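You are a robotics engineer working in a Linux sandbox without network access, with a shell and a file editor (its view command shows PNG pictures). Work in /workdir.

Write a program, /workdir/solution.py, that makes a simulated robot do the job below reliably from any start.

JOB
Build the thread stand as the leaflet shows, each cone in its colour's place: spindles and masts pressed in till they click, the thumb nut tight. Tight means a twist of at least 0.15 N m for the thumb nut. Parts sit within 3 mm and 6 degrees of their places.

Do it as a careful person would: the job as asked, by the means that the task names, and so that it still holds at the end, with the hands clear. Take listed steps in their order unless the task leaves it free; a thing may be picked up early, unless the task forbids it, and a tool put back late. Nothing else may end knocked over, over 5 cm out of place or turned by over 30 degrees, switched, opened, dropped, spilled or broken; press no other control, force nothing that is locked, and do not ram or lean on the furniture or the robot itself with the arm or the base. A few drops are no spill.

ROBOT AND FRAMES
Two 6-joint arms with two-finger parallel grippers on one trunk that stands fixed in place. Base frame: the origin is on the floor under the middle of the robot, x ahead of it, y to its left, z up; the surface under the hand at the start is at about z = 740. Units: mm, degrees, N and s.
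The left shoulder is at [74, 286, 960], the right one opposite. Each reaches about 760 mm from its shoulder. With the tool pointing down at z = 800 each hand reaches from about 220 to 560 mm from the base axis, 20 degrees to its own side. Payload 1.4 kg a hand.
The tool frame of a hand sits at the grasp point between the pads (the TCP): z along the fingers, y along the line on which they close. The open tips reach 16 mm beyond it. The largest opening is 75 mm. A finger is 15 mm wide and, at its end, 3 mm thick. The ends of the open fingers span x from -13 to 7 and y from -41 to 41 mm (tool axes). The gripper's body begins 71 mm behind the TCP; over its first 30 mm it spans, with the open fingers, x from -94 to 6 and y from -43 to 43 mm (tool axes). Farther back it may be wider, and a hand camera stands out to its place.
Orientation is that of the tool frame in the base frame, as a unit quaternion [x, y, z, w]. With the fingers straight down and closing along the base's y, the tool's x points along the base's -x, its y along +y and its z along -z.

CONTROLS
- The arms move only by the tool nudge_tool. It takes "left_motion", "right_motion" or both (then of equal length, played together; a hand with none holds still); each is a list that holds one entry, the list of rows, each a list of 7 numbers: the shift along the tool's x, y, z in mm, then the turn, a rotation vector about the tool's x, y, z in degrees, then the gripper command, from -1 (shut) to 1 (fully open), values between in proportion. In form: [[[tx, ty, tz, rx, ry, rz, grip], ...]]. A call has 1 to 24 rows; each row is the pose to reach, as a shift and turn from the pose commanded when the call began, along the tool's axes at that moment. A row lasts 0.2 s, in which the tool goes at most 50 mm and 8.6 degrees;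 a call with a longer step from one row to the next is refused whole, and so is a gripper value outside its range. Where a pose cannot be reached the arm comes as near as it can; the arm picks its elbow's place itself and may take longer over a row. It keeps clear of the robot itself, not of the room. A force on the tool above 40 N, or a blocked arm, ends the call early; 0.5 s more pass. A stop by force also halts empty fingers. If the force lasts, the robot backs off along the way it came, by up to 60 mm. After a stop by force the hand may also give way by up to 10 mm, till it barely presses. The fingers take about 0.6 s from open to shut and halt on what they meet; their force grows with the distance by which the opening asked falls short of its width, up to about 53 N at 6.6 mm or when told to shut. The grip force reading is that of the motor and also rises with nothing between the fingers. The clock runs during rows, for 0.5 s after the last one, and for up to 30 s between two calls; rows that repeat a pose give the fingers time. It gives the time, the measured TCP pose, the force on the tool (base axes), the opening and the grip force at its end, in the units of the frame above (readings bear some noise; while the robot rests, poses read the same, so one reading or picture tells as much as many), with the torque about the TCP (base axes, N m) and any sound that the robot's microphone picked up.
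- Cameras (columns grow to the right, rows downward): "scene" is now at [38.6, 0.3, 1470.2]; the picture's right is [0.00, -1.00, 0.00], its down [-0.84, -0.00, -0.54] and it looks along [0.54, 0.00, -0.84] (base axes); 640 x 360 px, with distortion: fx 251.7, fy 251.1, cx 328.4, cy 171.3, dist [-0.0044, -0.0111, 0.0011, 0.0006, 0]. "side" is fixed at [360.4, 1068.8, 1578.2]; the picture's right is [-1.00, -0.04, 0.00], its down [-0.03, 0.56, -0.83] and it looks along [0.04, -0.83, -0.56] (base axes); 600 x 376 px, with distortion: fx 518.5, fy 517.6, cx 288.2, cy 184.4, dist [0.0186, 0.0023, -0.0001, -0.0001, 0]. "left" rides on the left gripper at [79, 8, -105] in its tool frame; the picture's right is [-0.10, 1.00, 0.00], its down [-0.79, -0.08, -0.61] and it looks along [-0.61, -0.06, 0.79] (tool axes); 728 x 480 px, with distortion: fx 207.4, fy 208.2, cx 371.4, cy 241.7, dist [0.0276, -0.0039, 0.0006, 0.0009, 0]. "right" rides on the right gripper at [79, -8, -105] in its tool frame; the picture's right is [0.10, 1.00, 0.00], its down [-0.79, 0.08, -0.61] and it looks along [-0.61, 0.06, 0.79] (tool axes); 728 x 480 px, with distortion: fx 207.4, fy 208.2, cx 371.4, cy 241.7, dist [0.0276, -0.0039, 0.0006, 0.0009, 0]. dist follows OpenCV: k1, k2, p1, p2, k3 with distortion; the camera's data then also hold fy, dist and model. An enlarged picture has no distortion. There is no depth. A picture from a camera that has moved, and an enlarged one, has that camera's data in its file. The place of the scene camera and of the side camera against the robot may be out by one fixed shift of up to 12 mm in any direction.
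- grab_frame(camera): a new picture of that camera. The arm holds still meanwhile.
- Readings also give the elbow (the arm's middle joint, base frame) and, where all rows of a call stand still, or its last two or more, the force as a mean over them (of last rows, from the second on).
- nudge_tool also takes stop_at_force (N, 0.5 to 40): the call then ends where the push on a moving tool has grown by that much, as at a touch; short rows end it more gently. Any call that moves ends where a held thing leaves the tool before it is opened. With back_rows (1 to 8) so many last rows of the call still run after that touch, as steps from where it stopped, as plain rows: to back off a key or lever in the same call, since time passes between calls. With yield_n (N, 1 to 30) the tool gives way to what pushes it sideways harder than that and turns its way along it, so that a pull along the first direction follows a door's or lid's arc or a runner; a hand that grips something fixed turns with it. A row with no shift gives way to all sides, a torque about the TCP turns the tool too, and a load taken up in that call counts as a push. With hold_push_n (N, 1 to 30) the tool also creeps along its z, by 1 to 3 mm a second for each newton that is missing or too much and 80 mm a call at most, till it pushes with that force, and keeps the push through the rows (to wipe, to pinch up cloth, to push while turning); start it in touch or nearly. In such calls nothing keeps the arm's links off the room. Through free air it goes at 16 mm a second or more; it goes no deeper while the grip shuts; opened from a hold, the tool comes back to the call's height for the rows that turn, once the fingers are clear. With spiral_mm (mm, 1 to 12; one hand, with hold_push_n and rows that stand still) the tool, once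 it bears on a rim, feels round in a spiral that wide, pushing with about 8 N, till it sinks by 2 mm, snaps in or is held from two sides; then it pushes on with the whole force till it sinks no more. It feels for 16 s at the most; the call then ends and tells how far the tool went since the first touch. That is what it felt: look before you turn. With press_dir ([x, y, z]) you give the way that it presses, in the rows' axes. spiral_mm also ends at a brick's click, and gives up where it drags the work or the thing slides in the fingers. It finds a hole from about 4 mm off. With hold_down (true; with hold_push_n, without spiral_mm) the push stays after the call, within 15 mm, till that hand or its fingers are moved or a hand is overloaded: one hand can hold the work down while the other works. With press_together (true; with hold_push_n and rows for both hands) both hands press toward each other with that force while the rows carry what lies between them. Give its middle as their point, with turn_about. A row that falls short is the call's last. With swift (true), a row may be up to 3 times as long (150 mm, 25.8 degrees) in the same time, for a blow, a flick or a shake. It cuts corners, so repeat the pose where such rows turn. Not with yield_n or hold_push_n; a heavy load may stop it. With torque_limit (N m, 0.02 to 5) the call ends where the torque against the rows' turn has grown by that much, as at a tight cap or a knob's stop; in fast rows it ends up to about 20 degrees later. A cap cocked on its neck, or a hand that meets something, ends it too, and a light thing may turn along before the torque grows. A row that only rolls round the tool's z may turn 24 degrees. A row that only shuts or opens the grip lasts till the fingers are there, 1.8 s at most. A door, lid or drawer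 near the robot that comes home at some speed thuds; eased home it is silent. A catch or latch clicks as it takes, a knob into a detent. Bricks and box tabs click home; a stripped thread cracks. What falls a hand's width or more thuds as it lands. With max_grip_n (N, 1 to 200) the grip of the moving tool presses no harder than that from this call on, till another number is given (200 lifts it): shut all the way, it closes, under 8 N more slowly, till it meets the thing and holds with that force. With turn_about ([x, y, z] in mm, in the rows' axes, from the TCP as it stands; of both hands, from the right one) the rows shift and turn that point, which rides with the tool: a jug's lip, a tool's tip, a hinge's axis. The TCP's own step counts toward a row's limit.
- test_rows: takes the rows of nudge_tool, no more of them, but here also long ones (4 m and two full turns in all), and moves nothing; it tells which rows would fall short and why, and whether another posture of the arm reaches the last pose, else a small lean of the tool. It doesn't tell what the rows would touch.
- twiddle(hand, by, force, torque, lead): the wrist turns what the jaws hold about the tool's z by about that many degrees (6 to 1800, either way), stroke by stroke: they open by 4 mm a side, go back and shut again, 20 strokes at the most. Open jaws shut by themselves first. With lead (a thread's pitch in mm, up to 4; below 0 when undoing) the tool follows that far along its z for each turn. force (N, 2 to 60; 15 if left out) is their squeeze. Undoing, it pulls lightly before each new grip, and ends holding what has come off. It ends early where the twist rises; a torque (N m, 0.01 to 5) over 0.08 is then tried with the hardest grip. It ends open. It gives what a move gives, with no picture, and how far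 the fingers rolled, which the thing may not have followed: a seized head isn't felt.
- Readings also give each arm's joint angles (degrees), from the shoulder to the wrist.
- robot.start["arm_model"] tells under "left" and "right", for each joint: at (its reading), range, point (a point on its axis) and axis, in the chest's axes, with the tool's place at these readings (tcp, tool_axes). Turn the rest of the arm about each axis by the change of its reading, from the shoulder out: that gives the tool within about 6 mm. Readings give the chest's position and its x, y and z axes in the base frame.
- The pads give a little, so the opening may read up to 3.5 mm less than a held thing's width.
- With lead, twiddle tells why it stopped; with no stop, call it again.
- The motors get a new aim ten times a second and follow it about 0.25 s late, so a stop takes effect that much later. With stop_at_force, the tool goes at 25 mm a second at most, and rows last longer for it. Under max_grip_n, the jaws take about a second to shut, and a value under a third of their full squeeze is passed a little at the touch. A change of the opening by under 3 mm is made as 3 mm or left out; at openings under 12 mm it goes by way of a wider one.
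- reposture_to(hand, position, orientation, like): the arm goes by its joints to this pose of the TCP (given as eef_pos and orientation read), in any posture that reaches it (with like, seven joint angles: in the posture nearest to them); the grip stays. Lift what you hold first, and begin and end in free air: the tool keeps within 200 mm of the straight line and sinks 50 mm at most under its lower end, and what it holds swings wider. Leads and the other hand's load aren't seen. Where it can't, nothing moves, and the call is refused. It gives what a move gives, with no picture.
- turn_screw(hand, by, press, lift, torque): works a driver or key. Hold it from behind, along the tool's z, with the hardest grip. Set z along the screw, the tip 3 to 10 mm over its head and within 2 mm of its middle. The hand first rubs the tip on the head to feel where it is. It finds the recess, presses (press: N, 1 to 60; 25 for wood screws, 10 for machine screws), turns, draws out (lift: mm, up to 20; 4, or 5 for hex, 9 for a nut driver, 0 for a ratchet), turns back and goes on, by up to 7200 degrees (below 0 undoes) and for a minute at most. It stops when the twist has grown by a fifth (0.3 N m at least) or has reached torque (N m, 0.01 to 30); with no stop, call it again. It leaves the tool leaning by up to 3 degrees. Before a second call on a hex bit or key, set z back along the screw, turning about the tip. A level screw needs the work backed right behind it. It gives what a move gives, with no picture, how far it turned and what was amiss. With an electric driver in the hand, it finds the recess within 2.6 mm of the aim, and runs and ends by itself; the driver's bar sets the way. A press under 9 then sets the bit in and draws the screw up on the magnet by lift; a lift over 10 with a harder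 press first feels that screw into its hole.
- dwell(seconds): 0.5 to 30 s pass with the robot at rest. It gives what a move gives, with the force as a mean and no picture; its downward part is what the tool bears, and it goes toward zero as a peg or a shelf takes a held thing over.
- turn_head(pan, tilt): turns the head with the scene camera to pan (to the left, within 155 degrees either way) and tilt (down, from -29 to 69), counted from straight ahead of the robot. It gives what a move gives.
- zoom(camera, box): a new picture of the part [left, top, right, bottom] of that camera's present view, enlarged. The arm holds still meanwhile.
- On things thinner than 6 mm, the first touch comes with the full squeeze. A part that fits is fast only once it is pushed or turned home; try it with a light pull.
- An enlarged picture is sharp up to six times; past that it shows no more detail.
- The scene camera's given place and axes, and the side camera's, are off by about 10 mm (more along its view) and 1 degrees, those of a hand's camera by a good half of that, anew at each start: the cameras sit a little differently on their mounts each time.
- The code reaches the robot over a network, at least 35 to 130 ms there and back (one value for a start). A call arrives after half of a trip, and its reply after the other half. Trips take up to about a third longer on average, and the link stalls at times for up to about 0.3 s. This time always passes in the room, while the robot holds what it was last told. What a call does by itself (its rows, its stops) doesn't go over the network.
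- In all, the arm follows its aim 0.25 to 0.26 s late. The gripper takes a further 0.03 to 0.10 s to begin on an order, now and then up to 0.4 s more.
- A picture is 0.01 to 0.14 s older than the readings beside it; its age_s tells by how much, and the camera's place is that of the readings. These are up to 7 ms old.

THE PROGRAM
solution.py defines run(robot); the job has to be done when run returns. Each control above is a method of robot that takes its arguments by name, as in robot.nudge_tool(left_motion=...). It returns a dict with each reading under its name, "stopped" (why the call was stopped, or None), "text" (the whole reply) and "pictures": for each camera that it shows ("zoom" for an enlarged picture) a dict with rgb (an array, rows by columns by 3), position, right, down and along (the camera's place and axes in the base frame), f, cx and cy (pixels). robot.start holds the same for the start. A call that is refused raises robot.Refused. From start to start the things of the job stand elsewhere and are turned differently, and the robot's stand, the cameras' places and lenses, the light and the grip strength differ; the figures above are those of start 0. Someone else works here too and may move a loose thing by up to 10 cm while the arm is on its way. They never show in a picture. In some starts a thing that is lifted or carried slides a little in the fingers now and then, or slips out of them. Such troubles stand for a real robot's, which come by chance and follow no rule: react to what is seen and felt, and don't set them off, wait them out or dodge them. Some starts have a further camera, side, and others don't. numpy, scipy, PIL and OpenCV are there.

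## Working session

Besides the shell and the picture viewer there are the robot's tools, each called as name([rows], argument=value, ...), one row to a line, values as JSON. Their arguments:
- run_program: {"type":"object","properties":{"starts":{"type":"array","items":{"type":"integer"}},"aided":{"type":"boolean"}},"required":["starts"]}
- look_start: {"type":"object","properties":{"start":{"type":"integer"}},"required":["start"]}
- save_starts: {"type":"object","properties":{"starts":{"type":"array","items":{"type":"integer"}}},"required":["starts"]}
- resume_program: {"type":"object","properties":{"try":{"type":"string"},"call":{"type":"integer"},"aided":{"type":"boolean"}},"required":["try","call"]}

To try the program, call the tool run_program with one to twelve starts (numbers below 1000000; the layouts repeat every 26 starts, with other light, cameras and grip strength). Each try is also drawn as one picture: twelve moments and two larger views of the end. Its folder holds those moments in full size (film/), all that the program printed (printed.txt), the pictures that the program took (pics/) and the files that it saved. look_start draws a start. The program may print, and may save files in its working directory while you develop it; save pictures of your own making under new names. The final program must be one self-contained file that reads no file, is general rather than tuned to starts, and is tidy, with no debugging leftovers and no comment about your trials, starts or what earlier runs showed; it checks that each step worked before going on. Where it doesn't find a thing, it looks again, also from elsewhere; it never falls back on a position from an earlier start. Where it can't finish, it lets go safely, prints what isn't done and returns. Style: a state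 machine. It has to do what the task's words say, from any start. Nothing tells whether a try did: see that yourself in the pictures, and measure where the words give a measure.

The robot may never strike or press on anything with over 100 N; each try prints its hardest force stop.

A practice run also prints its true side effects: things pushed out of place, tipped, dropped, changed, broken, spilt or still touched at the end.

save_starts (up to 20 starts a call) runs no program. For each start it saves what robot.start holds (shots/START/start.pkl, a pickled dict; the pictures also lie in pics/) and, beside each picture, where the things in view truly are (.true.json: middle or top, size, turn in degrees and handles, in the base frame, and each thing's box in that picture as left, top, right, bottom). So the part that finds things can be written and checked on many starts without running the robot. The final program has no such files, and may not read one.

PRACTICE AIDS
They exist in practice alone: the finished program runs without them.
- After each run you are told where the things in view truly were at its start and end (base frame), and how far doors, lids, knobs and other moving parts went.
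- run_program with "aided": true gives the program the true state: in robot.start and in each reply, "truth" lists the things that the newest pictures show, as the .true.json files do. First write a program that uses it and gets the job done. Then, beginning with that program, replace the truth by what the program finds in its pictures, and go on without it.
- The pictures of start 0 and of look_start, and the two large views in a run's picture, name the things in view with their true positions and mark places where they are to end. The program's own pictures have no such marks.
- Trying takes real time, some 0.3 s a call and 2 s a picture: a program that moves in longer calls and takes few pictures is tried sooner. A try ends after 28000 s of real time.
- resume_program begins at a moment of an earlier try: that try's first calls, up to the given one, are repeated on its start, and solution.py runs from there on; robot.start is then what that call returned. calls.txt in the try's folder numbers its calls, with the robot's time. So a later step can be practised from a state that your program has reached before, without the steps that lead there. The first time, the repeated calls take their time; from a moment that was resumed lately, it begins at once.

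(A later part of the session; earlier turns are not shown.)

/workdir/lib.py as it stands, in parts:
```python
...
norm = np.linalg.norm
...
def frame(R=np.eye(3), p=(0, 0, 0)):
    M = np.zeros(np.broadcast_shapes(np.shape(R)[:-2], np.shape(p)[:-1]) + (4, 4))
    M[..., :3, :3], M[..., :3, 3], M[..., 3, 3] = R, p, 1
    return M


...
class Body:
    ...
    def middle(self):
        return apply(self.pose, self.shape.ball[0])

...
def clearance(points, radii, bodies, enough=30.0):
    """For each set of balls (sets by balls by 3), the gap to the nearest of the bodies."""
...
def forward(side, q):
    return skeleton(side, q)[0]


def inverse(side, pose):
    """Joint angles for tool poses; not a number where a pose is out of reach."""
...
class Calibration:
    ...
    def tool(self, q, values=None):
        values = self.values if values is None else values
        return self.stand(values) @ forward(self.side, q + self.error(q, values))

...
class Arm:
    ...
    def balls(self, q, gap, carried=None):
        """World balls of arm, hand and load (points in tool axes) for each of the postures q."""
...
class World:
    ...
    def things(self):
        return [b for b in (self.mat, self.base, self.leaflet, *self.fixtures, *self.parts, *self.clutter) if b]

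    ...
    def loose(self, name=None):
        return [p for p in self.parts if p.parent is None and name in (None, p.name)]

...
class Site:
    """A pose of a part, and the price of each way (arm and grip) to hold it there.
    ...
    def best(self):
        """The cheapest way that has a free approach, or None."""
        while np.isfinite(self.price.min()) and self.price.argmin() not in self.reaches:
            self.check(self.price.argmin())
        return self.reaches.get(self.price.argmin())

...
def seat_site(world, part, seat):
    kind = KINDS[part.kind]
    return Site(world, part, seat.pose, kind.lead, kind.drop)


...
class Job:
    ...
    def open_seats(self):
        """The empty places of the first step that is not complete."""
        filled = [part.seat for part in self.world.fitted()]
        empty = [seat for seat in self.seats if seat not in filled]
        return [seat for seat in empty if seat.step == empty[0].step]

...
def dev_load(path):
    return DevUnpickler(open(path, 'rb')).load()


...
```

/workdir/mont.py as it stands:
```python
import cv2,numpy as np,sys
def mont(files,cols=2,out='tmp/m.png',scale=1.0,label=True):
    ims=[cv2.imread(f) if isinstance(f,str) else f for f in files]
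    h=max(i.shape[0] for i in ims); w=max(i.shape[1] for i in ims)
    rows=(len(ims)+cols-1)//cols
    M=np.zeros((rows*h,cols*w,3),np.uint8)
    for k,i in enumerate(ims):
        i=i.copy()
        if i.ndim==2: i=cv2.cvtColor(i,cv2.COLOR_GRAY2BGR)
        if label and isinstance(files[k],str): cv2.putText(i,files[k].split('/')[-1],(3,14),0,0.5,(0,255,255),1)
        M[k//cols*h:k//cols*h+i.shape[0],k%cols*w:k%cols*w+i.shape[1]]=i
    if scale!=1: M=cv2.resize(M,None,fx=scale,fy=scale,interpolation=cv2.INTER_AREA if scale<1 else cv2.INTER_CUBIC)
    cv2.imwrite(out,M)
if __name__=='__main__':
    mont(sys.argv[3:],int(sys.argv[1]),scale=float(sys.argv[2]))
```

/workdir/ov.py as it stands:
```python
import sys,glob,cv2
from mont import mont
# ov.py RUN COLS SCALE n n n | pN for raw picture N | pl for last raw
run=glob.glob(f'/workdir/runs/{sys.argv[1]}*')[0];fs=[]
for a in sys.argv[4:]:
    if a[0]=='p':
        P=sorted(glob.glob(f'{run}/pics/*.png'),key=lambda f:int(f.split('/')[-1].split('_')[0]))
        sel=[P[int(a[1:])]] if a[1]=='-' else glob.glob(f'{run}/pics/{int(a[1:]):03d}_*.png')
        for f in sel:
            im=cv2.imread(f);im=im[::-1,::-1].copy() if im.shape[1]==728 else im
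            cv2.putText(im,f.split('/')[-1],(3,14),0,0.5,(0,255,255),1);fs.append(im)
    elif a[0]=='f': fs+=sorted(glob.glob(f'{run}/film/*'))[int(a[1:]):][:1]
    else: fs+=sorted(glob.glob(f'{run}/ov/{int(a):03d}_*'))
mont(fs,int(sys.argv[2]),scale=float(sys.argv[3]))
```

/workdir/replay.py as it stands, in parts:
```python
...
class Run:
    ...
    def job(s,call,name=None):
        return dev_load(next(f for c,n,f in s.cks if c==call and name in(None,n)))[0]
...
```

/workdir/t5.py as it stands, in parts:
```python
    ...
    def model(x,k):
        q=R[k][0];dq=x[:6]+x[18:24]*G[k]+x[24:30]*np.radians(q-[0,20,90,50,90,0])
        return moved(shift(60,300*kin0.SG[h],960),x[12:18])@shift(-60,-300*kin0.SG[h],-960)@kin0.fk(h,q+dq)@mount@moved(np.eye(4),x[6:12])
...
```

View /workdir/tmp/m.png

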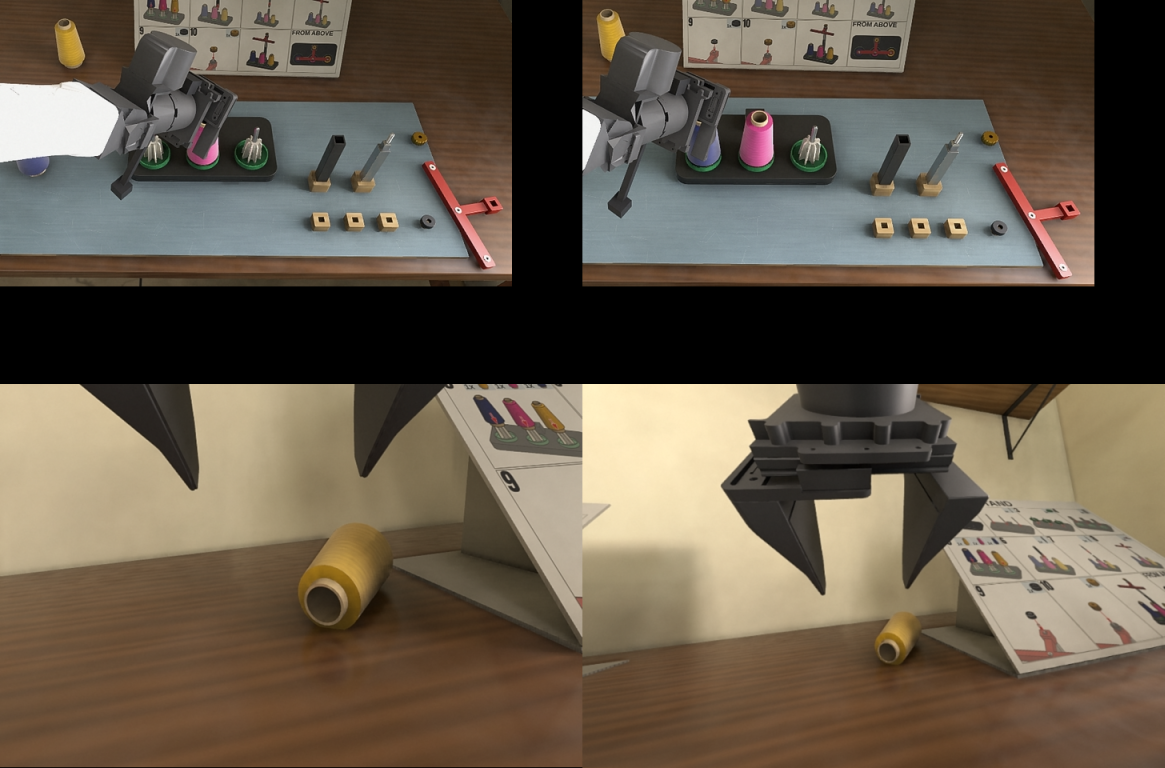

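```bash
cd /workdir; python3 - <<'E'
from replay import *
r=Run('027_start64')
j=r.job(347,'choose');w=j.world;a=w.arms[0]
c,arg,rep,o=r.log[348]
rows=np.array(arg['left_motion'][0]);T0=forward(1,r.log[345][3][0])
P=T0@frame(Rotation.from_rotvec(rows[:,3:6],degrees=True).as_matrix(),rows[:,:3])
q=inverse(1,P)
cone=w.loose('yellow cone')[0]
for k in range(len(q)):
    T=a.model.tool(q[k]);print(T[:3,3].round(),T[:3,2].round(2),rows[k,6].round(2),clearance(*a.balls(q[k:k+1],66),[cone],100).round())
print(rep['text'])
E
sed -n 345,352p runs/027_start64/calls.txt | cut -c1-200; ls runs/027_start64 runs/027_start64/film
```

```text
[513.  29. 871.] [ 0.69 -0.41 -0.6 ] 0.76 [100]
[506.  34. 894.] [ 0.69 -0.41 -0.6 ] 0.76 [100]
[497.  39. 917.] [ 0.69 -0.41 -0.6 ] 0.76 [100]
[492.  43. 928.] [ 0.69 -0.41 -0.6 ] 0.76 [100]
[509.  45. 922.] [ 0.7 -0.4 -0.6] 0.76 [100]
[540.  49. 919.] [ 0.71 -0.38 -0.59] 0.76 [100]
[570.  57. 914.] [ 0.73 -0.35 -0.58] 0.76 [100]
[600.  66. 906.] [ 0.75 -0.33 -0.58] 0.76 [100]
[627.  78. 897.] [ 0.76 -0.31 -0.57] 0.76 [100]
[654.  91. 887.] [ 0.78 -0.28 -0.56] 0.76 [100]
[679. 107. 875.] [ 0.79 -0.26 -0.56] 0.76 [80]
[702. 124. 862.] [ 0.8  -0.24 -0.55] 0.76 [52]
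[723. 143. 848.] [ 0.81 -0.21 -0.54] 0.76 [23]
[742. 163. 833.] [ 0.82 -0.18 -0.54] 0.76 [-4]
[759. 185. 817.] [ 0.83 -0.16 -0.53] 0.76 [-13]
[767. 196. 808.] [ 0.84 -0.15 -0.53] 0.76 [-1]
[767. 196. 808.] [ 0.84 -0.15 -0.53] 0.76 [-1]
time: 669.2
left_eef_pos: [721.4, 219.5, 841.3]
left_orientation: [0.046, 0.874, -0.061, 0.481]
left_ft_force: [-3.0, 1.0, 0.3]
left_torque: [-0.01, 0.0, 0.03]
left_finger_gap: 66.3
left_grip_force: 0.1
left_joint angles: [5.9, 60.1, 0.0, 63.4, -1.4, 86.2, 1.9]
left_elbow: [308.0, 275.1, 1090.9]
right_eef_pos: [269.1, -501.6, 1032.4]
right_orientation: [0.334, 0.917, -0.078, 0.206]
right_ft_force: [0.2, 1.0, -0.1]
right_torque: [-0.02, 0.01, 0.0]
right_finger_gap: 50.7
right_grip_force: 0.2
right_joint angles: [-44.2, -8.8, 0.0, 101.7, 61.7, 88.5, -3.9]
right_elbow: [45.3, -286.0, 1220.9]
left joints allow a turn about the tool's z of: [120.0, -110.0]
chest position: [-0.0, -0.1, 960.0]
chest axes: [[1.0, 0.0, 0.0], [0.0, 1.0, 0.0], [0.0, 0.0, 1.0]]
head pan, tilt: [0.0, 54.9]
345 662.5 s nudge_tool
346 664.3 s nudge_tool
347 664.4 s zoom
348 664.8 s zoom
349 669.2 s nudge_tool
350 669.4 s zoom
351 669.5 s grab_frame
352 671.3 s dwell
runs/027_start64:
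calls.txt
ck
film
film.png
log.pkl
ov
pics
printed.txt
say.txt
sights
solution.py
survey0024.jpg
survey0369.jpg
survey0386.jpg
survey0403.jpg
survey0420.jpg
survey0437.jpg
survey0454.jpg
survey0471.jpg

runs/027_start64/film:
00_0s.png
01_31s.png
02_70s.png
03_93s.png
04_125s.png
05_162s.png
06_227s.png
07_287s.png
08_362s.png
09_447s.png
10_626s.png
11_709s.png
```

```bash
cd /workdir; python3 - <<'E'
from replay import *
r=Run('027_start64')
j=r.job(347,'choose');w=j.world;a=w.arms[0]
c,arg,rep,o=r.log[348]
rows=np.array(arg['left_motion'][0]);T0=forward(1,o[0])
P=T0@frame(Rotation.from_rotvec(rows[:,3:6],degrees=True).as_matrix(),rows[:,:3])
q=inverse(1,P)
cone=w.loose('yellow cone')[0]
for k in range(len(q)):
    T=a.model.tool(q[k]);print(T[:3,3].round(),T[:3,2].round(2),rows[k,6].round(2),clearance(*a.balls(q[k:k+1],66),[cone],100).round())
E
grep -E "fit.* cone sup|spot yellow|SURVEY" runs/027_start64/say.txt | head; grep -n "Lost" -B8 -A25 runs/027_start57/say.txt | cut -c1-200 | grep -E "MOVE|TROUBLE|spot|gone|dish"
```

```text
[482.  48. 901.] [ 0.69 -0.41 -0.6 ] 0.76 [100]
[475.  52. 924.] [ 0.69 -0.41 -0.6 ] 0.76 [100]
[466.  58. 947.] [ 0.69 -0.41 -0.6 ] 0.76 [100]
[461.  61. 958.] [ 0.69 -0.41 -0.6 ] 0.76 [100]
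[478.  63. 953.] [ 0.7 -0.4 -0.6] 0.76 [100]
[509.  67. 949.] [ 0.71 -0.38 -0.59] 0.76 [100]
[540.  75. 944.] [ 0.73 -0.35 -0.58] 0.76 [100]
[569.  84. 937.] [ 0.75 -0.33 -0.58] 0.76 [100]
[597.  96. 928.] [ 0.76 -0.31 -0.57] 0.76 [100]
[623. 110. 917.] [ 0.78 -0.28 -0.56] 0.76 [100]
[648. 125. 906.] [ 0.79 -0.26 -0.56] 0.76 [98]
[671. 143. 893.] [ 0.8  -0.23 -0.55] 0.76 [68]
[692. 162. 879.] [ 0.81 -0.21 -0.54] 0.76 [42]
[711. 182. 864.] [ 0.82 -0.18 -0.54] 0.76 [22]
[728. 203. 848.] [ 0.83 -0.16 -0.53] 0.76 [15]
[736. 215. 839.] [ 0.84 -0.14 -0.53] 0.76 [18]
[736. 215. 839.] [ 0.84 -0.14 -0.53] 0.76 [18]
[24] spot yellow cone [778. 208. 749.] 0.69 1.09 [771.79 206.96 740.05] 0.0
[24] SURVEY base [509.58 -52.78 749.  ] missing [] clutter 6
[313] fit82 cone sup 0.76/204 cone[7.9 2.4 -4.7 0.5 -2.4 -0.5]
[317] fit83 cone sup 0.78/198 cone[-0.0 -0.4 -0.5 -0.0 0.5 -0.1]
[320] fit85 cone sup 0.73/198 cone[-0.3 -0.4 -0.0 -0.1 0.1 -0.1]
[329] fit87 cone sup 0.89/192 cone[-1.5 0.5 0.0 -0.4 -0.5 -0.0]
[332] fit89 cone sup 0.74/187 cone[-0.4 -0.7 -0.2 -0.4 0.3 -0.2]
[336] fit90 cone sup 0.76/198 cone[-0.2 -0.6 -0.1 -0.2 0.6 -0.1]
[338] fit92 cone sup 0.75/197 cone[-0.6 -0.4 0.1 0.0 0.5 -0.0]
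[347] fit94 cone sup 0.82/184 cone[-2.1 0.0 -0.5 0.2 0.1 0.1]
164-[152] MOVE dish [390.9  -27.13 748.99] 0 r p45 az40 d0 $1.1 -> seat r p45 az19 d0 $1.1
166-[154] fit48 dish sup 0.09/417 dish[4.3 -3.0 1.8 -3.2 -8.0 -0.6]
167-[154] fit49 dish sup 0.10/453 dish[0.6 3.9 5.1 9.4 -9.8 2.1]
168:[154] TROUBLE Lost('the dish is not where it was last seen')
180-[172] fit59 dish sup 0.90/171 dish[-0.0 0.0 0.1 0.1 -0.1 -0.1]
181-[172] fit60 dish sup 0.82/134 dish[-0.1 -0.0 0.1 -0.0 -0.2 0.0]
185-[172] gone []
186-[172] spot dish [392.  70. 749.] 0.87 1.03 [386.92  68.29 748.99] 0.0
190-[172] MOVE dish [386.92  68.29 748.99] 0 r p45 az50 d0 $1.1 -> seat r p45 az19 d0 $1.1
192-[175] fit65 dish sup 0.88/383 dish[1.5 3.5 -1.0 0.1 -0.2 -1.7]
193-[175] grip dish r p45 az50 d0 $1.1 shift [ 1.47  3.4  -1.02  0.11 -0.16  0.26]
```

```bash
cd /workdir; for s in 53 57 62; do echo == $s; awk '/MOVE collar/{f=1} f' runs/027_start$s/say.txt | grep -E "aligned|glided|push|SEATED|nut height|twists|screwing|drag|STATE (screw|finish)" | cut -c1-150 | sed 's/  */ /g'; done
```

```text
== 53
[537] aligned 2 [ 0.19 -1.38 -8.76 -0.12 0.27 -0.52] [ 0.32 -0.36 23.11 -0.07 0.06 39.99]
[539] glided [ 0.05 0.21 20.46 -0.04 -0.25 40.06]
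[540] push 0.9 17.5 0.0 [ 0.29 0.24 20.05 -0.05 -0.51 40.04] [0.4 0.7 1.5]
[541] push 1.5 20.0 2.0 [ 0.64 -0.32 19.73 0.03 0.14 40.07] [-1.9 -0.8 0. ]
[542] push 1.5 19.7 3.5 [-0.06 -1.04 18.74 -0.04 0.61 40.18] [-3.4 -0.7 0. ]
[543] push 1.5 18.7 5.0 [-0.45 -1.73 7.23 -0.26 2.24 40.25] [-2.7 -0.6 -1. ]
[544] push 0.9 3.0 0.0 [-1.26 -0.3 1.86 -0.03 0.15 39.88] [2.1 1.4 1.4]
[545] push 0.9 1.4 0.0 [-1.12 -0.42 1.32 -0.11 0.06 40.03] [-1. -1.3 0.1]
[549] SEATED collar True [-2.3 -2.08 0.5 ] 3.2 yaw 39.7 873.4 T[593.0, -34.0, 1015.0] y-46.0 t4
[569] aligned 2 [ 3.82 1.97 -5.17 -0.24 -0.23 -0.43] [ 0.56 -0.35 17. -0.15 -0.32 29.99]
[571] glided [ 0.67 -0.22 12.11 -0.05 -0.28 29.93]
[572] push 0.9 10.5 0.0 [ 0.18 0.58 11.95 0.07 -0.37 29.97] [0.2 1.3 2.4]
[573] push 1.5 12.0 2.0 [ 0.54 -0.75 11.49 -0.15 0.41 30.02] [-2.6 -1.3 -0.3]
[574] push 1.5 11.5 3.5 [ 2.45 -0.31 11.6 -0.06 0.49 30.06] [-2.6 -1.3 -0.2]
[575] push 1.5 11.6 5.0 [-0.27 -2.16 5.66 -0.41 1.69 29.89] [-2.4 -1.7 0.8]
[579] SEATED nut True [-1.11 -1.75 5.73] 0.1 yaw 30.2 937.7 None
[579] STATE screw tries 0 t 937.7
[580] screwing right 35 60.0 -10.0
[582] nut height 5.46 [-1.28 -1.81] 946.9
[605] nut height 4.51 [-1.5 -2.24] 995.0
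[627] nut height 3.56 [-1.62 -1.89] 1039.3
[650] nut height 2.73 [-1.71 -1.9 ] 1086.8
[672] nut height 1.76 [-1.81 -2. ] 1132.7
[694] nut height 0.67 [-1.97 -1.58] 1178.1
[694] drag [ 0.03 0.01 0.05 0.02 0.03 0.04 0.01 0.05 0.01 0.05 0.01 0.04 -0.01 0.05 0.01 0.06 0.01 0. 0.01 0.08 0.01 0.04 0.04 
[704] twists 32.0 [ 0.02 -0.03 -0.01 0.01 0.01 0.01]
[713] twists 32.0 [0.06 0.06 0. 0.04 0.02 0.01]
[722] twists 32.0 [0.02 0.03 0.06 0.04 0.01 0. ]
[731] twists 32.0 [ 0.04 0.04 0.02 -0.01 0.05 -0.02]
[740] twists 32.0 [0.01 0.04 0.01 0.06 0. 0.04]
[749] twists 32.0 [ 0.01 0.06 0.03 -0.01 0.02 0.03]
[758] twists 32.0 [ 0.02 0. 0. -0.01 0.03 0.02]
[767] twists 32.0 [0.06 0.03 0.12 0.13 0.28 0.32] drag 0.03
[791] STATE finish tries 0 t 1310.6
== 57
[531] aligned 2 [ 0.1 -1.24 -5.66 0.41 -0.82 0.24] [-0.68 -0.1 22.31 -0.09 0.09 59.98]
[533] glided [ 2.22 0.37 20.06 0.07 -0.47 59.99]
[534] push 0.9 17.1 0.0 [-0.3 -0.97 19.71 0.04 -0.03 60.1 ] [-0.7 0. 2.3]
[535] push 1.5 19.7 2.0 [ 0.91 -0.67 19.44 0.04 -0.08 59.98] [-2.8 -0.4 1. ]
[536] push 1.5 19.4 3.5 [ 0.92 0.74 19.61 0.07 0.07 60.21] [ 2.5 -0.4 2.7]
[537] push 1.5 19.6 5.0 [ 1.94 -1.95 11.54 0.3 1.64 59.89] [-8.1 -2.6 -3.6]
[538] push 0.9 3.0 0.0 [ 0.3 -0.92 2.04 0.01 0.27 59.94] [2.8 1.4 3.1]
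[539] push 0.9 1.5 0.0 [ 1.02 -0.67 1.39 0. 0.11 59.94] [1.9 0. 1.6]
[543] SEATED collar True [-2.28 -2.35 2.47] 3.6 yaw 58.8 942.5 T[567.0, -100.0, 1015.0] y-35.0 t4
[559] aligned 2 [ 0.12 -1.41 -6.22 0.47 0.47 -0.45] [ -0.24 0.12 15.6 0.21 0.04 -99.97]
[561] glided [ 0.22 0.81 15.47 0.98 -0.39 -99.66]
[562] push 0.9 12.5 0.0 [ 0.34 0.39 15.34 0.77 -0.38 -100.07] [1.8 0. 1.9]
[563] push 1.5 15.3 2.0 [ 1.18 1.17 14.97 -0.19 0.09 -100.02] [-1.3 0.1 0.2]
[564] push 1.5 15.0 3.5 [ -1.2 -0.25 8.99 -1.33 -0.12 -99.3 ] [-3.7 -0.1 0.8]
[565] push 0.9 8.5 0.0 [ -1.75 -0.15 9.21 -0.21 0.12 -99.9 ] [-1.5 0. 0.4]
[569] SEATED nut True [-2.15 -2.05 9.4 ] 1.7 yaw -99.8 1003.6 None
[569] STATE screw tries 0 t 1003.6
[570] screwing right 35 40.0 -32.5
[572] nut height 7.84 [-2.19 -1.77] 1013.1
[595] nut height 6.46 [-1.69 -1.13] 1060.7
[617] nut height 5.41 [-1.49 -0.57] 1106.4
[639] nut height 4.4 [-1.47 -0.52] 1151.3
[662] nut height 3.38 [-1.51 -0.53] 1198.1
[684] nut height 2.49 [-1.51 -0.55] 1243.2
[706] nut height 1.81 [-1.63 -0.84] 1288.4
[728] nut height 1.42 [-1.71 -1.24] 1334.7
[750] nut height 1.26 [-1.74 -1.28] 1381.7
[750] drag [ 0.01 0.03 0.06 0. 0.01 0.03 0.04 0.05 0.04 0.04 0.05 0.05 0.04 0.03 0.03 0.03 0.06 -0.02 0.04 0.01 0.04 -0.02 0.01 
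[756] twists 32.0 [0.15 0.3 0.35] drag 0.04
[776] STATE finish tries 0 t 1401.7
== 62
[598] aligned 2 [ 0.64 3.06 -9.44 -0.89 1.22 0.25] [-0.6 -0.24 20.81 -0.01 0.19 40.05]
[600] glided [-0.56 -0.1 19.86 0.11 -0.38 40.02]
[601] push 0.9 16.9 0.0 [-0.96 0.38 19.91 0.05 -0.34 40.02] [3. 1.3 2.8]
[602] push 1.5 19.9 2.0 [ 0.46 -0.71 18.8 -0.17 0.28 39.79] [-7.7 -3. -3.1]
[603] push 1.5 18.8 3.5 [ 1.95 -0.38 19.17 -0.08 0.12 40.06] [-0.3 -0.3 2.3]
[604] push 1.5 19.2 5.0 [ 0.89 -2.14 7.14 -0.17 2.22 40.02] [3.1 1.6 2.5]
[605] push 0.9 3.0 0.0 [-0.6 -1.4 1.58 -0.06 0.55 39.79] [2.6 2.1 0.7]
[606] push 0.9 1.1 0.0 [-0.64 -1.17 1.24 -0.06 0.25 39.8 ] [1.6 1.1 0.9]
[610] SEATED collar True [ 0.5 -2.05 0.62] 5.3 yaw 39.7 1062.3 T[597.0, -49.0, 1015.0] y-47.0 t4
[627] aligned 2 [ 4.26 2.15 -4.23 -0.32 0.64 0.78] [ 0.04 -0.06 16.23 -0.2 -0.14 30.03]
[629] glided [ 0.22 0.09 11.35 -0.15 -0.31 29.91]
[630] push 0.9 10.5 0.0 [-0.41 -1. 6.05 -0.13 0.35 29.69] [-1.6 -0.7 -0.8]
[634] SEATED nut True [ 0.34 -1.85 5.66] 0.2 yaw 29.3 1107.2 None
[634] STATE screw tries 0 t 1107.2
[635] screwing right 35 60.0 -7.5
[637] nut height 5.78 [ 0.32 -2.11] 1116.5
[663] nut height 4.75 [ 0.22 -2.02] 1168.0
[686] nut height 3.82 [ 0.17 -2.29] 1214.7
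[708] nut height 2.72 [ 0.09 -2.4 ] 1259.5
[730] nut height 1.83 [ 0.1 -2.35] 1304.8
[752] nut height 0.98 [ 0.04 -2.31] 1350.6
[772] nut height 0.17 [ 0.08 -1.93] 1389.7
[772] drag [ 0.07 0.05 0.05 0.05 0.06 0.04 0.05 -0.01 0.03 0.04 0.04 0.06 0.04 0.1 0. 0.07 0.02 0.04 0.05 0.01 0.05 0.06 0.06 
[781] twists 32.0 [-0.03 -0.02 -0.04 0. 0.02 0.05]
[790] twists 32.0 [-0.02 0.03 0. 0. 0.04 0. ]
[799] twists 32.0 [-0.05 -0.02 0. 0.06 0.05 0. ]
[808] twists 32.0 [-0.02 0.07 0.1 0.16 0.25 0.27]
[814] twists 37.0 [0.07 0.36 0.35] drag 0.05
[838] STATE finish tries 0 t 1470.2
```

```bash
cd /workdir; for s in 53 57 62; do echo == $s; awk '/MOVE collar/{f=1} f' runs/027_start$s/say.txt | grep -E "MOVE|fit" | head -24| cut -c1-220 | sed 's/  */ /g'; done | head -50
```

```text
== 53
[524] MOVE collar [ 401.43 -380. 757. ] 0 r p38 az-20 d0 $1.2 -> seat r p37 az18 d0 $1.6
[526] fit190 locate sup 0.94/151 lens[-0.3 0.2 -0.0 -0.0 0.1 0.1] base[0.0 0.0 0.0 0.0 0.0 0.0] guide[0.0 0.0 0.0 0.0 0.0 0.0]
[526] fit191 collar sup 0.91/114 collar[-0.8 0.2 0.4 -0.6 -1.5 0.0]
[530] fit192 collar sup 0.90/54 collar[-0.4 0.0 0.1 0.0 1.3 -0.0]
[535] fit193 locate sup 0.83/570 lens[0.4 0.2 0.4 -0.1 -0.2 0.1] lens[-0.2 0.1 -0.1 0.1 0.1 0.0] base[-1.4 -1.6 -0.0 -0.0 -0.0 -0.5] guide[0.3 -0.3 0.3 -0.2 -0.2 0.5] 0.66 0.89
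[535] fit194 collar sup 0.86/90 collar[-2.2 -0.8 0.8 -0.2 -0.3 -0.0] 0.88 0.82
[549] fit195 locate sup 0.66/315 lens[-0.1 -0.1 -0.4 -0.1 0.1 -0.0] base[0.9 1.2 0.0 -0.0 -0.0 0.3] guide[-0.1 0.1 -0.6 -0.9 -0.8 -0.6]
[549] fit196 collar sup 0.76/103 collar[-1.4 -0.5 -1.5 -0.5 -3.1 0.0]
[550] MOVE nut [ 521.99 -399.98 749. ] 0 r p38 az0 d0 $0.9 -> seat r p37 az28 d0 $1.1
[553] fit197 locate sup 0.99/108 lens[-0.0 -0.3 0.1 -0.0 -0.0 0.1] base[0.0 0.0 0.0 0.0 0.0 0.0]
[553] fit198 nut sup 0.81/138 nut[-1.6 -0.4 0.5 -0.2 0.1 -0.1]
[559] fit199 nut sup 0.87/71 nut[1.3 -0.1 -0.3 -0.2 -0.1 -0.0]
[564] fit200 locate sup 0.77/562 lens[0.1 0.3 -0.4 0.0 0.1 0.1] lens[-0.2 -0.2 0.1 0.0 0.0 -0.0] base[-0.6 -0.4 0.0 0.0 -0.0 -0.2] guide[-0.2 0.1 0.3 -0.6 -0.4 0.2] 0.76 0.78
[564] fit201 nut sup 0.82/127 nut[-1.5 -0.6 0.4 0.5 -0.6 0.1] 0.89 0.74
[579] fit202 locate sup 0.66/162 lens[-0.2 0.0 -0.1 -0.0 0.1 0.0] base[2.1 -1.2 0.0 0.0 -0.0 -0.2] guide[-0.0 0.1 -0.0 -0.9 0.5 -0.0]
[579] fit203 nut sup 0.74/139 nut[1.0 -3.2 -2.3 0.0 0.1 0.0]
[582] fit204 locate sup 0.80/502 lens[0.0 -0.0 0.2 0.0 -0.0 -0.0] base[0.0 0.9 -0.0 -0.0 0.0 0.7] guide[0.2 0.1 -0.5 -0.4 -0.2 0.1]
[582] fit205 nut sup 0.76/119 nut[-0.2 -0.1 -0.3 -0.0 0.0 0.0]
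[605] fit206 locate sup 0.80/338 lens[0.1 -0.2 0.2 -0.0 -0.0 -0.0] base[-1.5 1.9 -0.0 -0.0 -0.0 -0.5] guide[0.0 -0.5 -0.5 0.0 1.1 0.3]
[605] fit207 nut sup 0.93/83 nut[-0.2 -0.4 -0.2 -0.0 -0.2 -0.0]
[627] fit208 locate sup 0.88/331 lens[-0.0 0.0 0.0 0.0 0.0 0.0] base[0.1 -0.4 -0.0 0.0 -0.0 0.0] guide[0.1 -0.0 -0.2 -0.2 -0.2 0.1]
[627] fit209 nut sup 0.97/83 nut[-0.1 0.3 -0.2 -0.1 -0.1 0.0]
[650] fit210 locate sup 0.83/392 lens[-0.0 -0.0 0.0 -0.0 0.0 0.0] base[0.3 -0.1 -0.0 0.0 -0.0 -0.1] guide[0.0 -0.1 -0.2 -0.4 -0.2 0.1]
[650] fit211 nut sup 0.97/82 nut[-0.1 -0.0 -0.1 0.0 0.0 0.0]
== 57
[515] MOVE collar [ 376.66 -481.81 757. ] 0 r p45 az-30 d0 $1.1 -> seat r p45 az29 d0 $1.6
[517] fit176 locate sup 0.96/109 lens[0.1 0.5 0.1 0.0 -0.0 0.2] base[0.0 0.0 0.0 0.0 0.0 0.0] guide[0.0 0.0 0.0 0.0 0.0 0.0]
[517] fit177 collar sup 0.89/118 collar[0.5 -0.3 -0.1 -0.7 -1.4 0.3]
[521] fit178 collar sup 0.91/97 collar[-0.2 0.1 -0.7 -0.1 -0.3 -0.0]
[526] fit179 locate sup 0.82/643 lens[-0.6 0.5 0.3 0.0 0.0 0.0] lens[0.5 -0.5 -0.1 -0.0 -0.0 -0.1] base[-2.0 -1.7 -0.0 0.0 -0.0 -0.3] guide[1.3 -0.1 -0.7 -0.2 0.2 0.2] 0.68 0.88
[526] fit180 collar sup 0.81/136 collar[-1.4 -1.4 0.4 -0.3 0.4 -0.3] 0.80 0.85
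[543] fit181 locate sup 0.67/300 lens[-0.1 0.0 0.4 0.0 -0.1 0.0] base[3.1 -2.0 -0.0 0.0 0.0 1.0] guide[0.2 -0.2 0.2 -0.5 -0.6 -1.0]
[543] fit182 collar sup 0.73/108 collar[0.8 -3.1 0.5 -1.2 -3.4 0.0]
[544] MOVE nut [ 318.38 -444.56 746.3 ] 43 r p80 az-175 d0 $3.2 -> seat r p37 az80 d0 $6.3
[546] fit183 locate sup 0.98/37 lens[0.6 -0.3 -0.1 -0.1 -0.2 0.1] base[0.0 0.0 0.0 0.0 0.0 0.0] guide[0.0 0.0 0.0 0.0 0.0 0.0]
[546] fit184 nut sup 0.62/116 nut[-2.5 -0.5 3.0 0.7 5.8 1.0]
[546] fit185 nut sup 0.41/116 nut[-1.5 0.5 -2.6 1.4 7.2 5.4]
[550] fit186 nut sup 0.66/105 nut[-0.3 -0.2 0.3 -0.1 0.8 0.1]
[550] fit187 nut sup 0.69/105 nut[-0.3 -0.2 0.3 0.0 0.9 0.3]
[555] fit188 locate sup 0.80/1186 lens[-0.1 -0.6 0.8 -0.2 -0.2 -0.2] lens[-1.8 0.1 1.1 0.5 -0.2 0.5] base[-1.8 0.8 -0.0 -0.0 0.0 -0.5] guide[0.8 0.2 0.3 -0.2 -0.8 0.1] 0.82 0.69
[555] fit189 nut sup 0.51/172 nut[-0.0 -0.0 -0.3 -0.7 -0.7 -0.1] 0.67 0.24
[555] fit190 nut sup 0.51/173 nut[-0.1 0.0 -0.3 -0.5 -0.4 -0.2] 0.67 0.24
[569] fit191 locate sup 0.81/745 lens[-0.1 -0.2 -0.1 0.0 -0.0 -0.1] base[0.3 0.0 0.0 -0.0 0.0 -0.0] guide[0.4 0.2 0.7 0.6 -1.2 -0.1]
[569] fit192 nut sup 0.58/117 nut[-1.9 -2.1 1.4 1.6 -0.4 0.0]
[569] fit193 nut sup 0.60/120 nut[-2.0 -2.2 1.8 1.7 0.2 0.0]
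[572] fit194 locate sup 0.74/397 lens[0.0 -1.0 1.2 -0.1 -0.2 -0.2] base[0.1 0.4 -0.0 -0.0 0.0 0.1] guide[0.1 0.7 0.4 0.3 0.4 1.0]
[572] fit195 nut sup 0.78/119 nut[-0.0 0.3 -1.6 -0.5 0.1 0.0]
[595] fit196 locate sup 0.76/508 lens[-0.3 0.1 1.1 0.1 -0.1 0.0] base[0.2 -0.0 -0.0 -0.0 0.0 0.0] guide[0.6 0.3 0.3 -0.1 -0.4 0.1]
[595] fit197 nut sup 0.90/82 nut[0.5 0.6 -0.6 -0.4 0.3 0.0]
```

```bash
cd /workdir; python3 ov.py 027_start53 2 1.0 193 195 200 202
```

```text
(no output)
```

View /workdir/tmp/m.png

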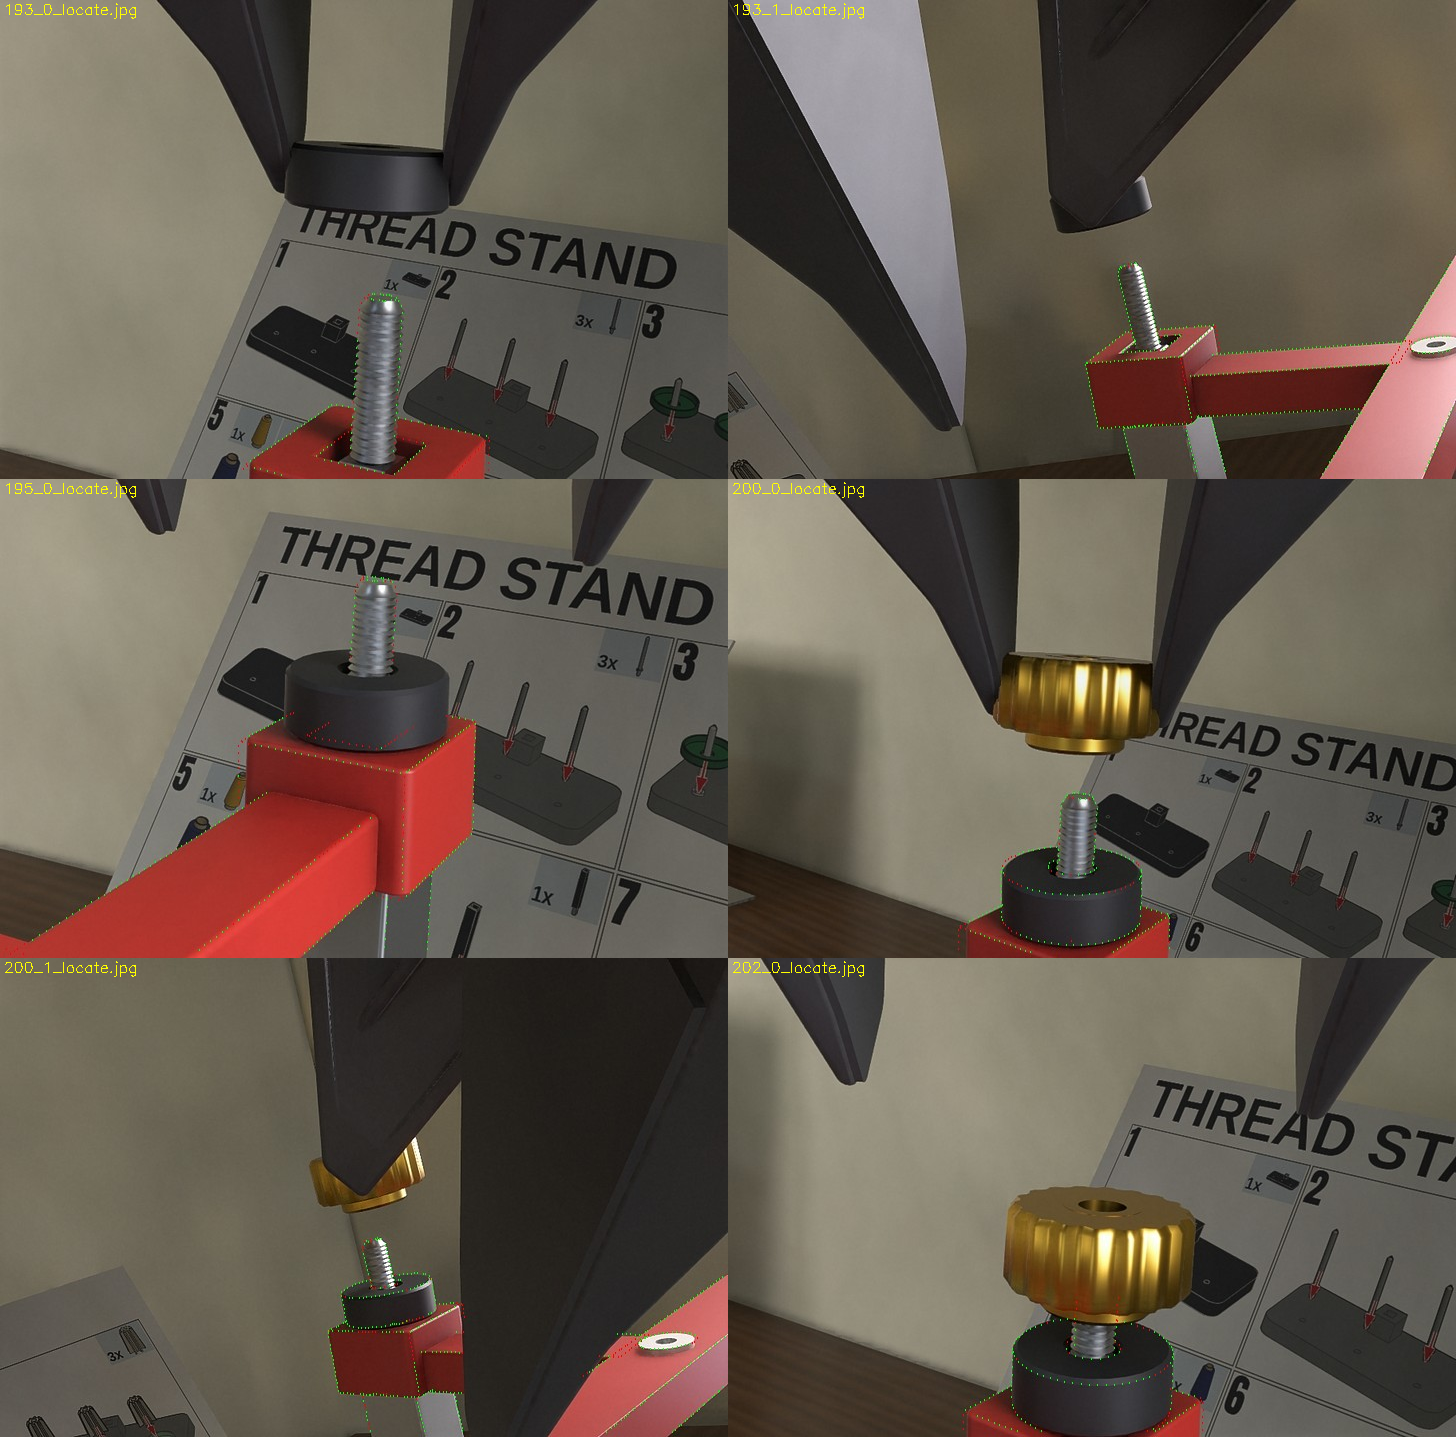

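```bash
cd /workdir; grep -E "MOVE|rake|SEATED" runs/027_start65/say.txt | cut -c1-170; python3 - <<'E'
from replay import *
r=Run('027_start65')
c,n,f=[x for x in r.cks if x[1]=='choose' and x[0]>=305][0]
j=dev_load(f)[0];w=j.world
h=w.loose('holder')[0];print(h.pose, h.sunk)
s=Site(w,h,h.pose,h.sunk);print(s.price.round(1));print(s.best());print(s.price.round(1))
t=seat_site(w,h,j.open_seats()[0]);print(t.price.round(1));print(t.best());print(t.price.round(1))
print([(b.kind,b.middle.round()) for b in w.things() if norm(b.middle-h.middle)<200])
E
cp runs/027_start65/survey0309.jpg tmp/s.jpg 2>/dev/null || ls runs/027_start65/*.jpg
```

```text
[47] MOVE spindle [ 383.68 -416.84  752.8 ] 0 r p57 az-7 d0 $1.4 -> seat r p58 az30 d0 $1.2
[74] SEATED spindle True [ 0.62  0.2  -0.13] 0.6 yaw 39.7 103.7 T[500.0, -100.0, 805.0] y-49.0 t0
[75] MOVE spindle [ 382.41 -306.63  752.8 ] 0 l p35 az-60 d0 $1.3 -> seat l p35 az-39 d0 $1.3
[102] SEATED spindle True [-0.04  0.35 -0.45] 1.2 yaw 19.8 168.4 T[500.0, -15.0, 805.0] y-69.0 t0
[103] MOVE spindle [ 383.03 -361.74  752.8 ] 0 r p57 az-9 d0 $1.4 -> seat r p57 az11 d0 $1.2
[130] SEATED spindle True [ 0.17 -0.08 -0.93] 1.0 yaw 20.1 217.6 T[500.0, -185.0, 805.0] y-69.0 t0
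[131] MOVE dish [477.9   79.08 749.  ] 0 r p45 az29 d0 $1.2 -> seat r p45 az21 d0 $1.1
[152] SEATED dish True [ 0.45  0.17 -0.58] 0.1 yaw -15.5 262.1 T[500.0, -101.0, 774.0] y-98.0 t0
[153] MOVE dish [337.09 308.25 750.07] 16 l p67 az57 d0 $1.7 -> seat l p52 az-29 d0 $1.1
[175] SEATED dish True [-0.45  1.22 -0.47] 0.1 yaw -99.7 305.9 T[500.0, -15.0, 774.0] y-129.0 t0
[179] rake -12.034530162414573 35.0 30.0 12.0 20.429705472966457 [ 2.23 -2.01 -0.27]
[182] raked [-1.4   0.3  -2.11 -0.05  0.17  0.09] [-0.1 -0.2  1.7]
[184] raked [ 0.31 -0.19 -2.43 -0.12  0.11  0.09] [2.9 0.6 2. ]
[206] MOVE dish [729.09 232.91 738.99] 0 l p45 az-1 d0 $1.5 -> seat l p45 az-49 d0 $2.7
[225] SEATED dish True [ 0.25  0.25 -0.13] 0.0 yaw -52.8 376.2 T[501.0, -185.0, 774.0] y156.0 t0
[226] MOVE holder [394.99 155.27 749.  ] 0 r p45 az47 d0 $0.8 -> seat r p45 az23 d0 $1.4
[256] SEATED holder True [ 0.32  0.82 -0.13] 1.2 yaw -23.8 439.6 T[500.0, -100.0, 795.0] y22.0 t0
[257] MOVE holder [606.48 140.7  749.  ] 0 l p45 az25 d0 $1.1 -> seat l p45 az-33 d0 $1.2
[287] SEATED holder True [-0.74  0.39 -0.06] 1.1 yaw -62.4 498.8 T[500.0, -15.0, 795.0] y118.0 t0
[[  0.09   0.06  -0.99 908.59]
 [ -0.19  -0.98  -0.08 127.72]
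 [ -0.98   0.19  -0.08 757.14]
 [  0.     0.     0.     1.  ]] 0.0
[inf inf inf inf inf inf inf inf inf inf inf inf inf inf inf inf inf inf inf inf inf inf inf inf inf inf inf inf inf inf inf inf inf inf inf inf inf inf inf inf inf inf inf inf inf inf inf inf inf
 inf inf inf inf inf inf inf inf inf inf inf inf inf inf inf inf inf inf inf inf inf inf inf inf inf inf inf inf inf inf inf inf inf inf inf inf inf inf inf inf inf inf inf inf inf inf inf inf inf
 inf inf inf inf inf inf inf inf inf inf inf inf inf inf inf inf inf inf inf inf inf inf inf inf inf inf inf inf inf inf inf inf inf inf inf inf inf inf inf inf inf inf inf inf inf inf inf inf inf
 inf inf inf inf inf inf inf inf inf inf inf inf inf inf inf inf inf inf inf inf inf inf inf inf inf inf inf inf inf inf inf inf inf inf inf inf inf inf inf inf inf inf inf inf inf]
None
[inf inf inf inf inf inf inf inf inf inf inf inf inf inf inf inf inf inf inf inf inf inf inf inf inf inf inf inf inf inf inf inf inf inf inf inf inf inf inf inf inf inf inf inf inf inf inf inf inf
 inf inf inf inf inf inf inf inf inf inf inf inf inf inf inf inf inf inf inf inf inf inf inf inf inf inf inf inf inf inf inf inf inf inf inf inf inf inf inf inf inf inf inf inf inf inf inf inf inf
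 inf inf inf inf inf inf inf inf inf inf inf inf inf inf inf inf inf inf inf inf inf inf inf inf inf inf inf inf inf inf inf inf inf inf inf inf inf inf inf inf inf inf inf inf inf inf inf inf inf
 inf inf inf inf inf inf inf inf inf inf inf inf inf inf inf inf inf inf inf inf inf inf inf inf inf inf inf inf inf inf inf inf inf inf inf inf inf inf inf inf inf inf inf inf inf]
[inf inf inf inf inf inf inf inf inf inf inf inf inf inf inf inf inf inf inf inf 1.1 0.7 0.4 0.3 2.  inf inf inf inf inf inf inf inf inf inf inf inf inf inf inf inf inf inf inf inf inf inf inf inf
 inf inf inf inf inf inf inf inf inf inf inf inf inf inf inf inf inf inf inf 1.9 1.4 1.1 1.  2.1 inf inf inf inf inf inf inf inf inf inf inf inf inf inf inf inf inf inf inf inf inf inf inf inf inf
 inf inf inf inf inf inf inf inf inf inf inf inf inf inf inf inf inf inf 1.6 0.8 0.5 0.3 0.2 0.2 0.4 0.7 1.2 2.  3.3 3.6 3.5 3.5 3.6 3.6 3.8 3.9 4.2 4.4 5.  inf inf inf inf inf inf inf inf inf inf
 inf inf inf inf inf inf inf inf inf inf inf inf inf inf inf inf inf 2.4 1.6 1.2 1.  0.9 1.  1.1 1.5 2.  2.8 4.1 4.3 4.3 4.3 4.3 4.4 4.5 4.7 4.9 5.2 6.  8.1 inf inf inf inf inf inf]
<lib.Reach object at 0x7fae6469a350>
[inf inf inf inf inf inf inf inf inf inf inf inf inf inf inf inf inf inf inf inf 4.  1.7 1.4 1.3 2.  inf inf inf inf inf inf inf inf inf inf inf inf inf inf inf inf inf inf inf inf inf inf inf inf
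 inf inf inf inf inf inf inf inf inf inf inf inf inf inf inf inf inf inf inf 1.9 1.4 1.1 2.1 2.1 inf inf inf inf inf inf inf inf inf inf inf inf inf inf inf inf inf inf inf inf inf inf inf inf inf
 inf inf inf inf inf inf inf inf inf inf inf inf inf inf inf inf inf inf 1.6 1.9 1.5 1.2 1.1 1.2 1.4 1.7 1.2 2.  3.3 3.6 3.5 3.5 3.6 3.6 3.8 3.9 4.2 4.4 5.  inf inf inf inf inf inf inf inf inf inf
 inf inf inf inf inf inf inf inf inf inf inf inf inf inf inf inf inf 2.4 1.6 1.2 2.1 2.  2.  2.1 1.5 2.  2.8 4.1 4.3 4.3 4.3 4.3 4.4 4.5 4.7 4.9 5.2 6.  8.1 inf inf inf inf inf inf]
[('holder', array([886., 126., 755.]))]
runs/027_start65/survey0028.jpg
runs/027_start65/survey0206.jpg
runs/027_start65/survey0310.jpg
runs/027_start65/survey0331.jpg
runs/027_start65/survey0352.jpg
runs/027_start65/survey0373.jpg
runs/027_start65/survey0394.jpg
runs/027_start65/survey0415.jpg
runs/027_start65/survey0436.jpg
```

```bash
cd /workdir; grep -E "^\[(28|206|310)\] (spot|SURVEY|gone)" runs/027_start65/say.txt | cut -c1-150; python3 - <<'E'
import cv2,glob
from mont import mont
fs=sorted(glob.glob('runs/027_start65/survey*.jpg'))
mont([fs[0],fs[2]],1,scale=0.55)
E
```

```text
[28] spot base [ 544. -170.  749.] 0.83 1.26 [ 499.8  -115.14  749.  ] 1.0
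[28] spot leaflet [774.  16. 749.] 0.32 0.0 [0. 0. 0.] 0.0
[28] spot leaflet [876. 738. 749.] 0.12 0.0 [0. 0. 0.] 0.0
[28] gone []
[28] spot spindle block [ 456. -400.  749.] 0.44 0.55 [ 459.77 -392.44  749.  ] 2.0
[28] spot spindle block [ 454. -324.  749.] 0.36 0.48 [ 455.59 -316.81  749.  ] -1.0
[28] spot spindle block [ 382. -422.  749.] 0.41 0.92 [ 383.51 -416.84  749.  ] 4.0
[28] spot spindle block [ 380. -312.  749.] 0.43 0.83 [ 382.19 -306.82  749.  ] 1.0
[28] spot spindle block [ 380. -368.  749.] 0.39 0.9 [ 382.8  -361.88  749.  ] 1.0
[28] spot spindle block [610. 234. 749.] 0.38 0.55 [595.59 225.75 749.  ] -16.0
[28] spot spindle block [452. -42. 749.] 0.16 0.0 [0. 0. 0.] 0.0
[28] spot spindle block [540. 224. 749.] -0.08 0.0 [0. 0. 0.] 0.0
[28] spot spindle block [554. 176. 749.] -0.16 0.0 [0. 0. 0.] 0.0
[28] spot mast block [ 456. -400.  749.] 0.35 0.76 [ 458.31 -390.91  749.  ] 3.0
[28] spot mast block [ 454. -324.  749.] 0.21 0.62 [ 457.2  -315.82  749.  ] -3.0
[28] spot mast block [ 382. -422.  749.] 0.23 0.0 [0. 0. 0.] 0.0
[28] spot mast block [ 380. -312.  749.] 0.23 0.0 [0. 0. 0.] 0.0
[28] spot mast block [ 380. -368.  749.] 0.2 0.0 [0. 0. 0.] 0.0
[28] spot mast block [610. 234. 749.] 0.18 0.0 [0. 0. 0.] 0.0
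[28] spot mast block [452. -42. 749.] 0.12 0.0 [0. 0. 0.] 0.0
[28] spot mast block [540. 224. 749.] -0.12 0.0 [0. 0. 0.] 0.0
[28] spot mast block [554. 176. 749.] -0.19 0.0 [0. 0. 0.] 0.0
[28] spot navy cone [468. 366. 749.] 0.66 1.11 [457.33 357.62 741.36] 3.0
[28] spot pink cone [402. -42. 749.] 0.56 1.14 [394.43 -42.38 748.99] 2.0
[28] spot yellow cone [564. 208. 749.] 0.61 1.05 [528.3  193.26 748.98] 1.0
[28] spot holder [624. 144. 749.] 0.69 1.05 [606.48 140.7  749.  ] 0.0
[28] spot holder [810. 552. 749.] 0.59 0.65 [803.43 530.88 757.06] 95.0
[28] spot holder [806. 730. 749.] 0.59 0.61 [799.53 746.49 757.07] 95.0
[28] spot holder [ 714. -284.  749.] 0.48 0.61 [ 712.88 -258.01  757.1 ] 95.0
[28] spot holder [ 716. -196.  749.] 0.52 0.61 [ 711.61 -175.15  757.11] 95.0
[28] spot holder [890. 126. 749.] 0.63 0.69 [908.59 127.72 757.14] 95.0
[28] spot holder [716. -92. 749.] 0.55 0.61 [709.88 -49.81 757.11] 95.0
[28] spot holder [404. 158. 749.] 0.62 0.98 [394.99 155.27 749.  ] 0.0
[28] spot holder [734. 106. 749.] 0.65 0.0 [0. 0. 0.] 0.0
[28] spot holder [712.  28. 749.] 0.58 0.62 [709.51   8.56 757.19] 95.0
[28] spot dish [484.  80. 749.] 0.89 1.09 [477.9   79.08 749.  ] 0.0
[28] spot dish [772. 228. 749.] 0.89 1.28 [773.8  228.58 740.  ] 0.0
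[28] spot dish [340. 318. 749.] 0.9 1.13 [337.09 308.25 750.07] 16.0
[28] spot guide [ 494. -570.  749.] 0.71 1.18 [ 492.19 -478.31  751.14] 0.0
[28] spot collar [814.  24. 749.] 0.42 0.64 [817.92  20.25 750.93] 90.0
[28] spot collar [838. -74. 749.] 0.45 0.0 [0. 0. 0.] 0.0
[28] spot collar [ 722. -134.  749.] 0.34 0.0 [0. 0. 0.] 0.0
[28] spot collar [ 764. -304.  749.] 0.41 0.72 [ 762.05 -308.84  750.9 ] 90.0
[28] spot collar [ 718. -150.  749.] 0.35 0.52 [ 711.11 -145.21  750.88] 90.0
[28] spot collar [ 392. -490.  749.] 0.41 1.03 [ 388.41 -487.65  748.73] 0.0
[28] spot nut [ 390. -262.  749.] 0.82 1.0 [ 384.77 -258.5   748.99] 0.0
[28] SURVEY base [ 499.8  -115.14  749.  ] missing [] clutter 17
[206] spot leaflet [776.  14. 749.] 0.38 0.85 [701.   -93.15 740.  ] 1.0
[206] spot leaflet [ 912. -234.  749.] 0.38 0.84 [701.06 -93.23 740.  ] 1.0
[206] gone []
[206] SURVEY base [ 499.81 -114.86  749.  ] missing [] clutter 7
[310] gone []
[310] SURVEY base [ 501.02 -116.42  749.  ] missing [] clutter 7
```

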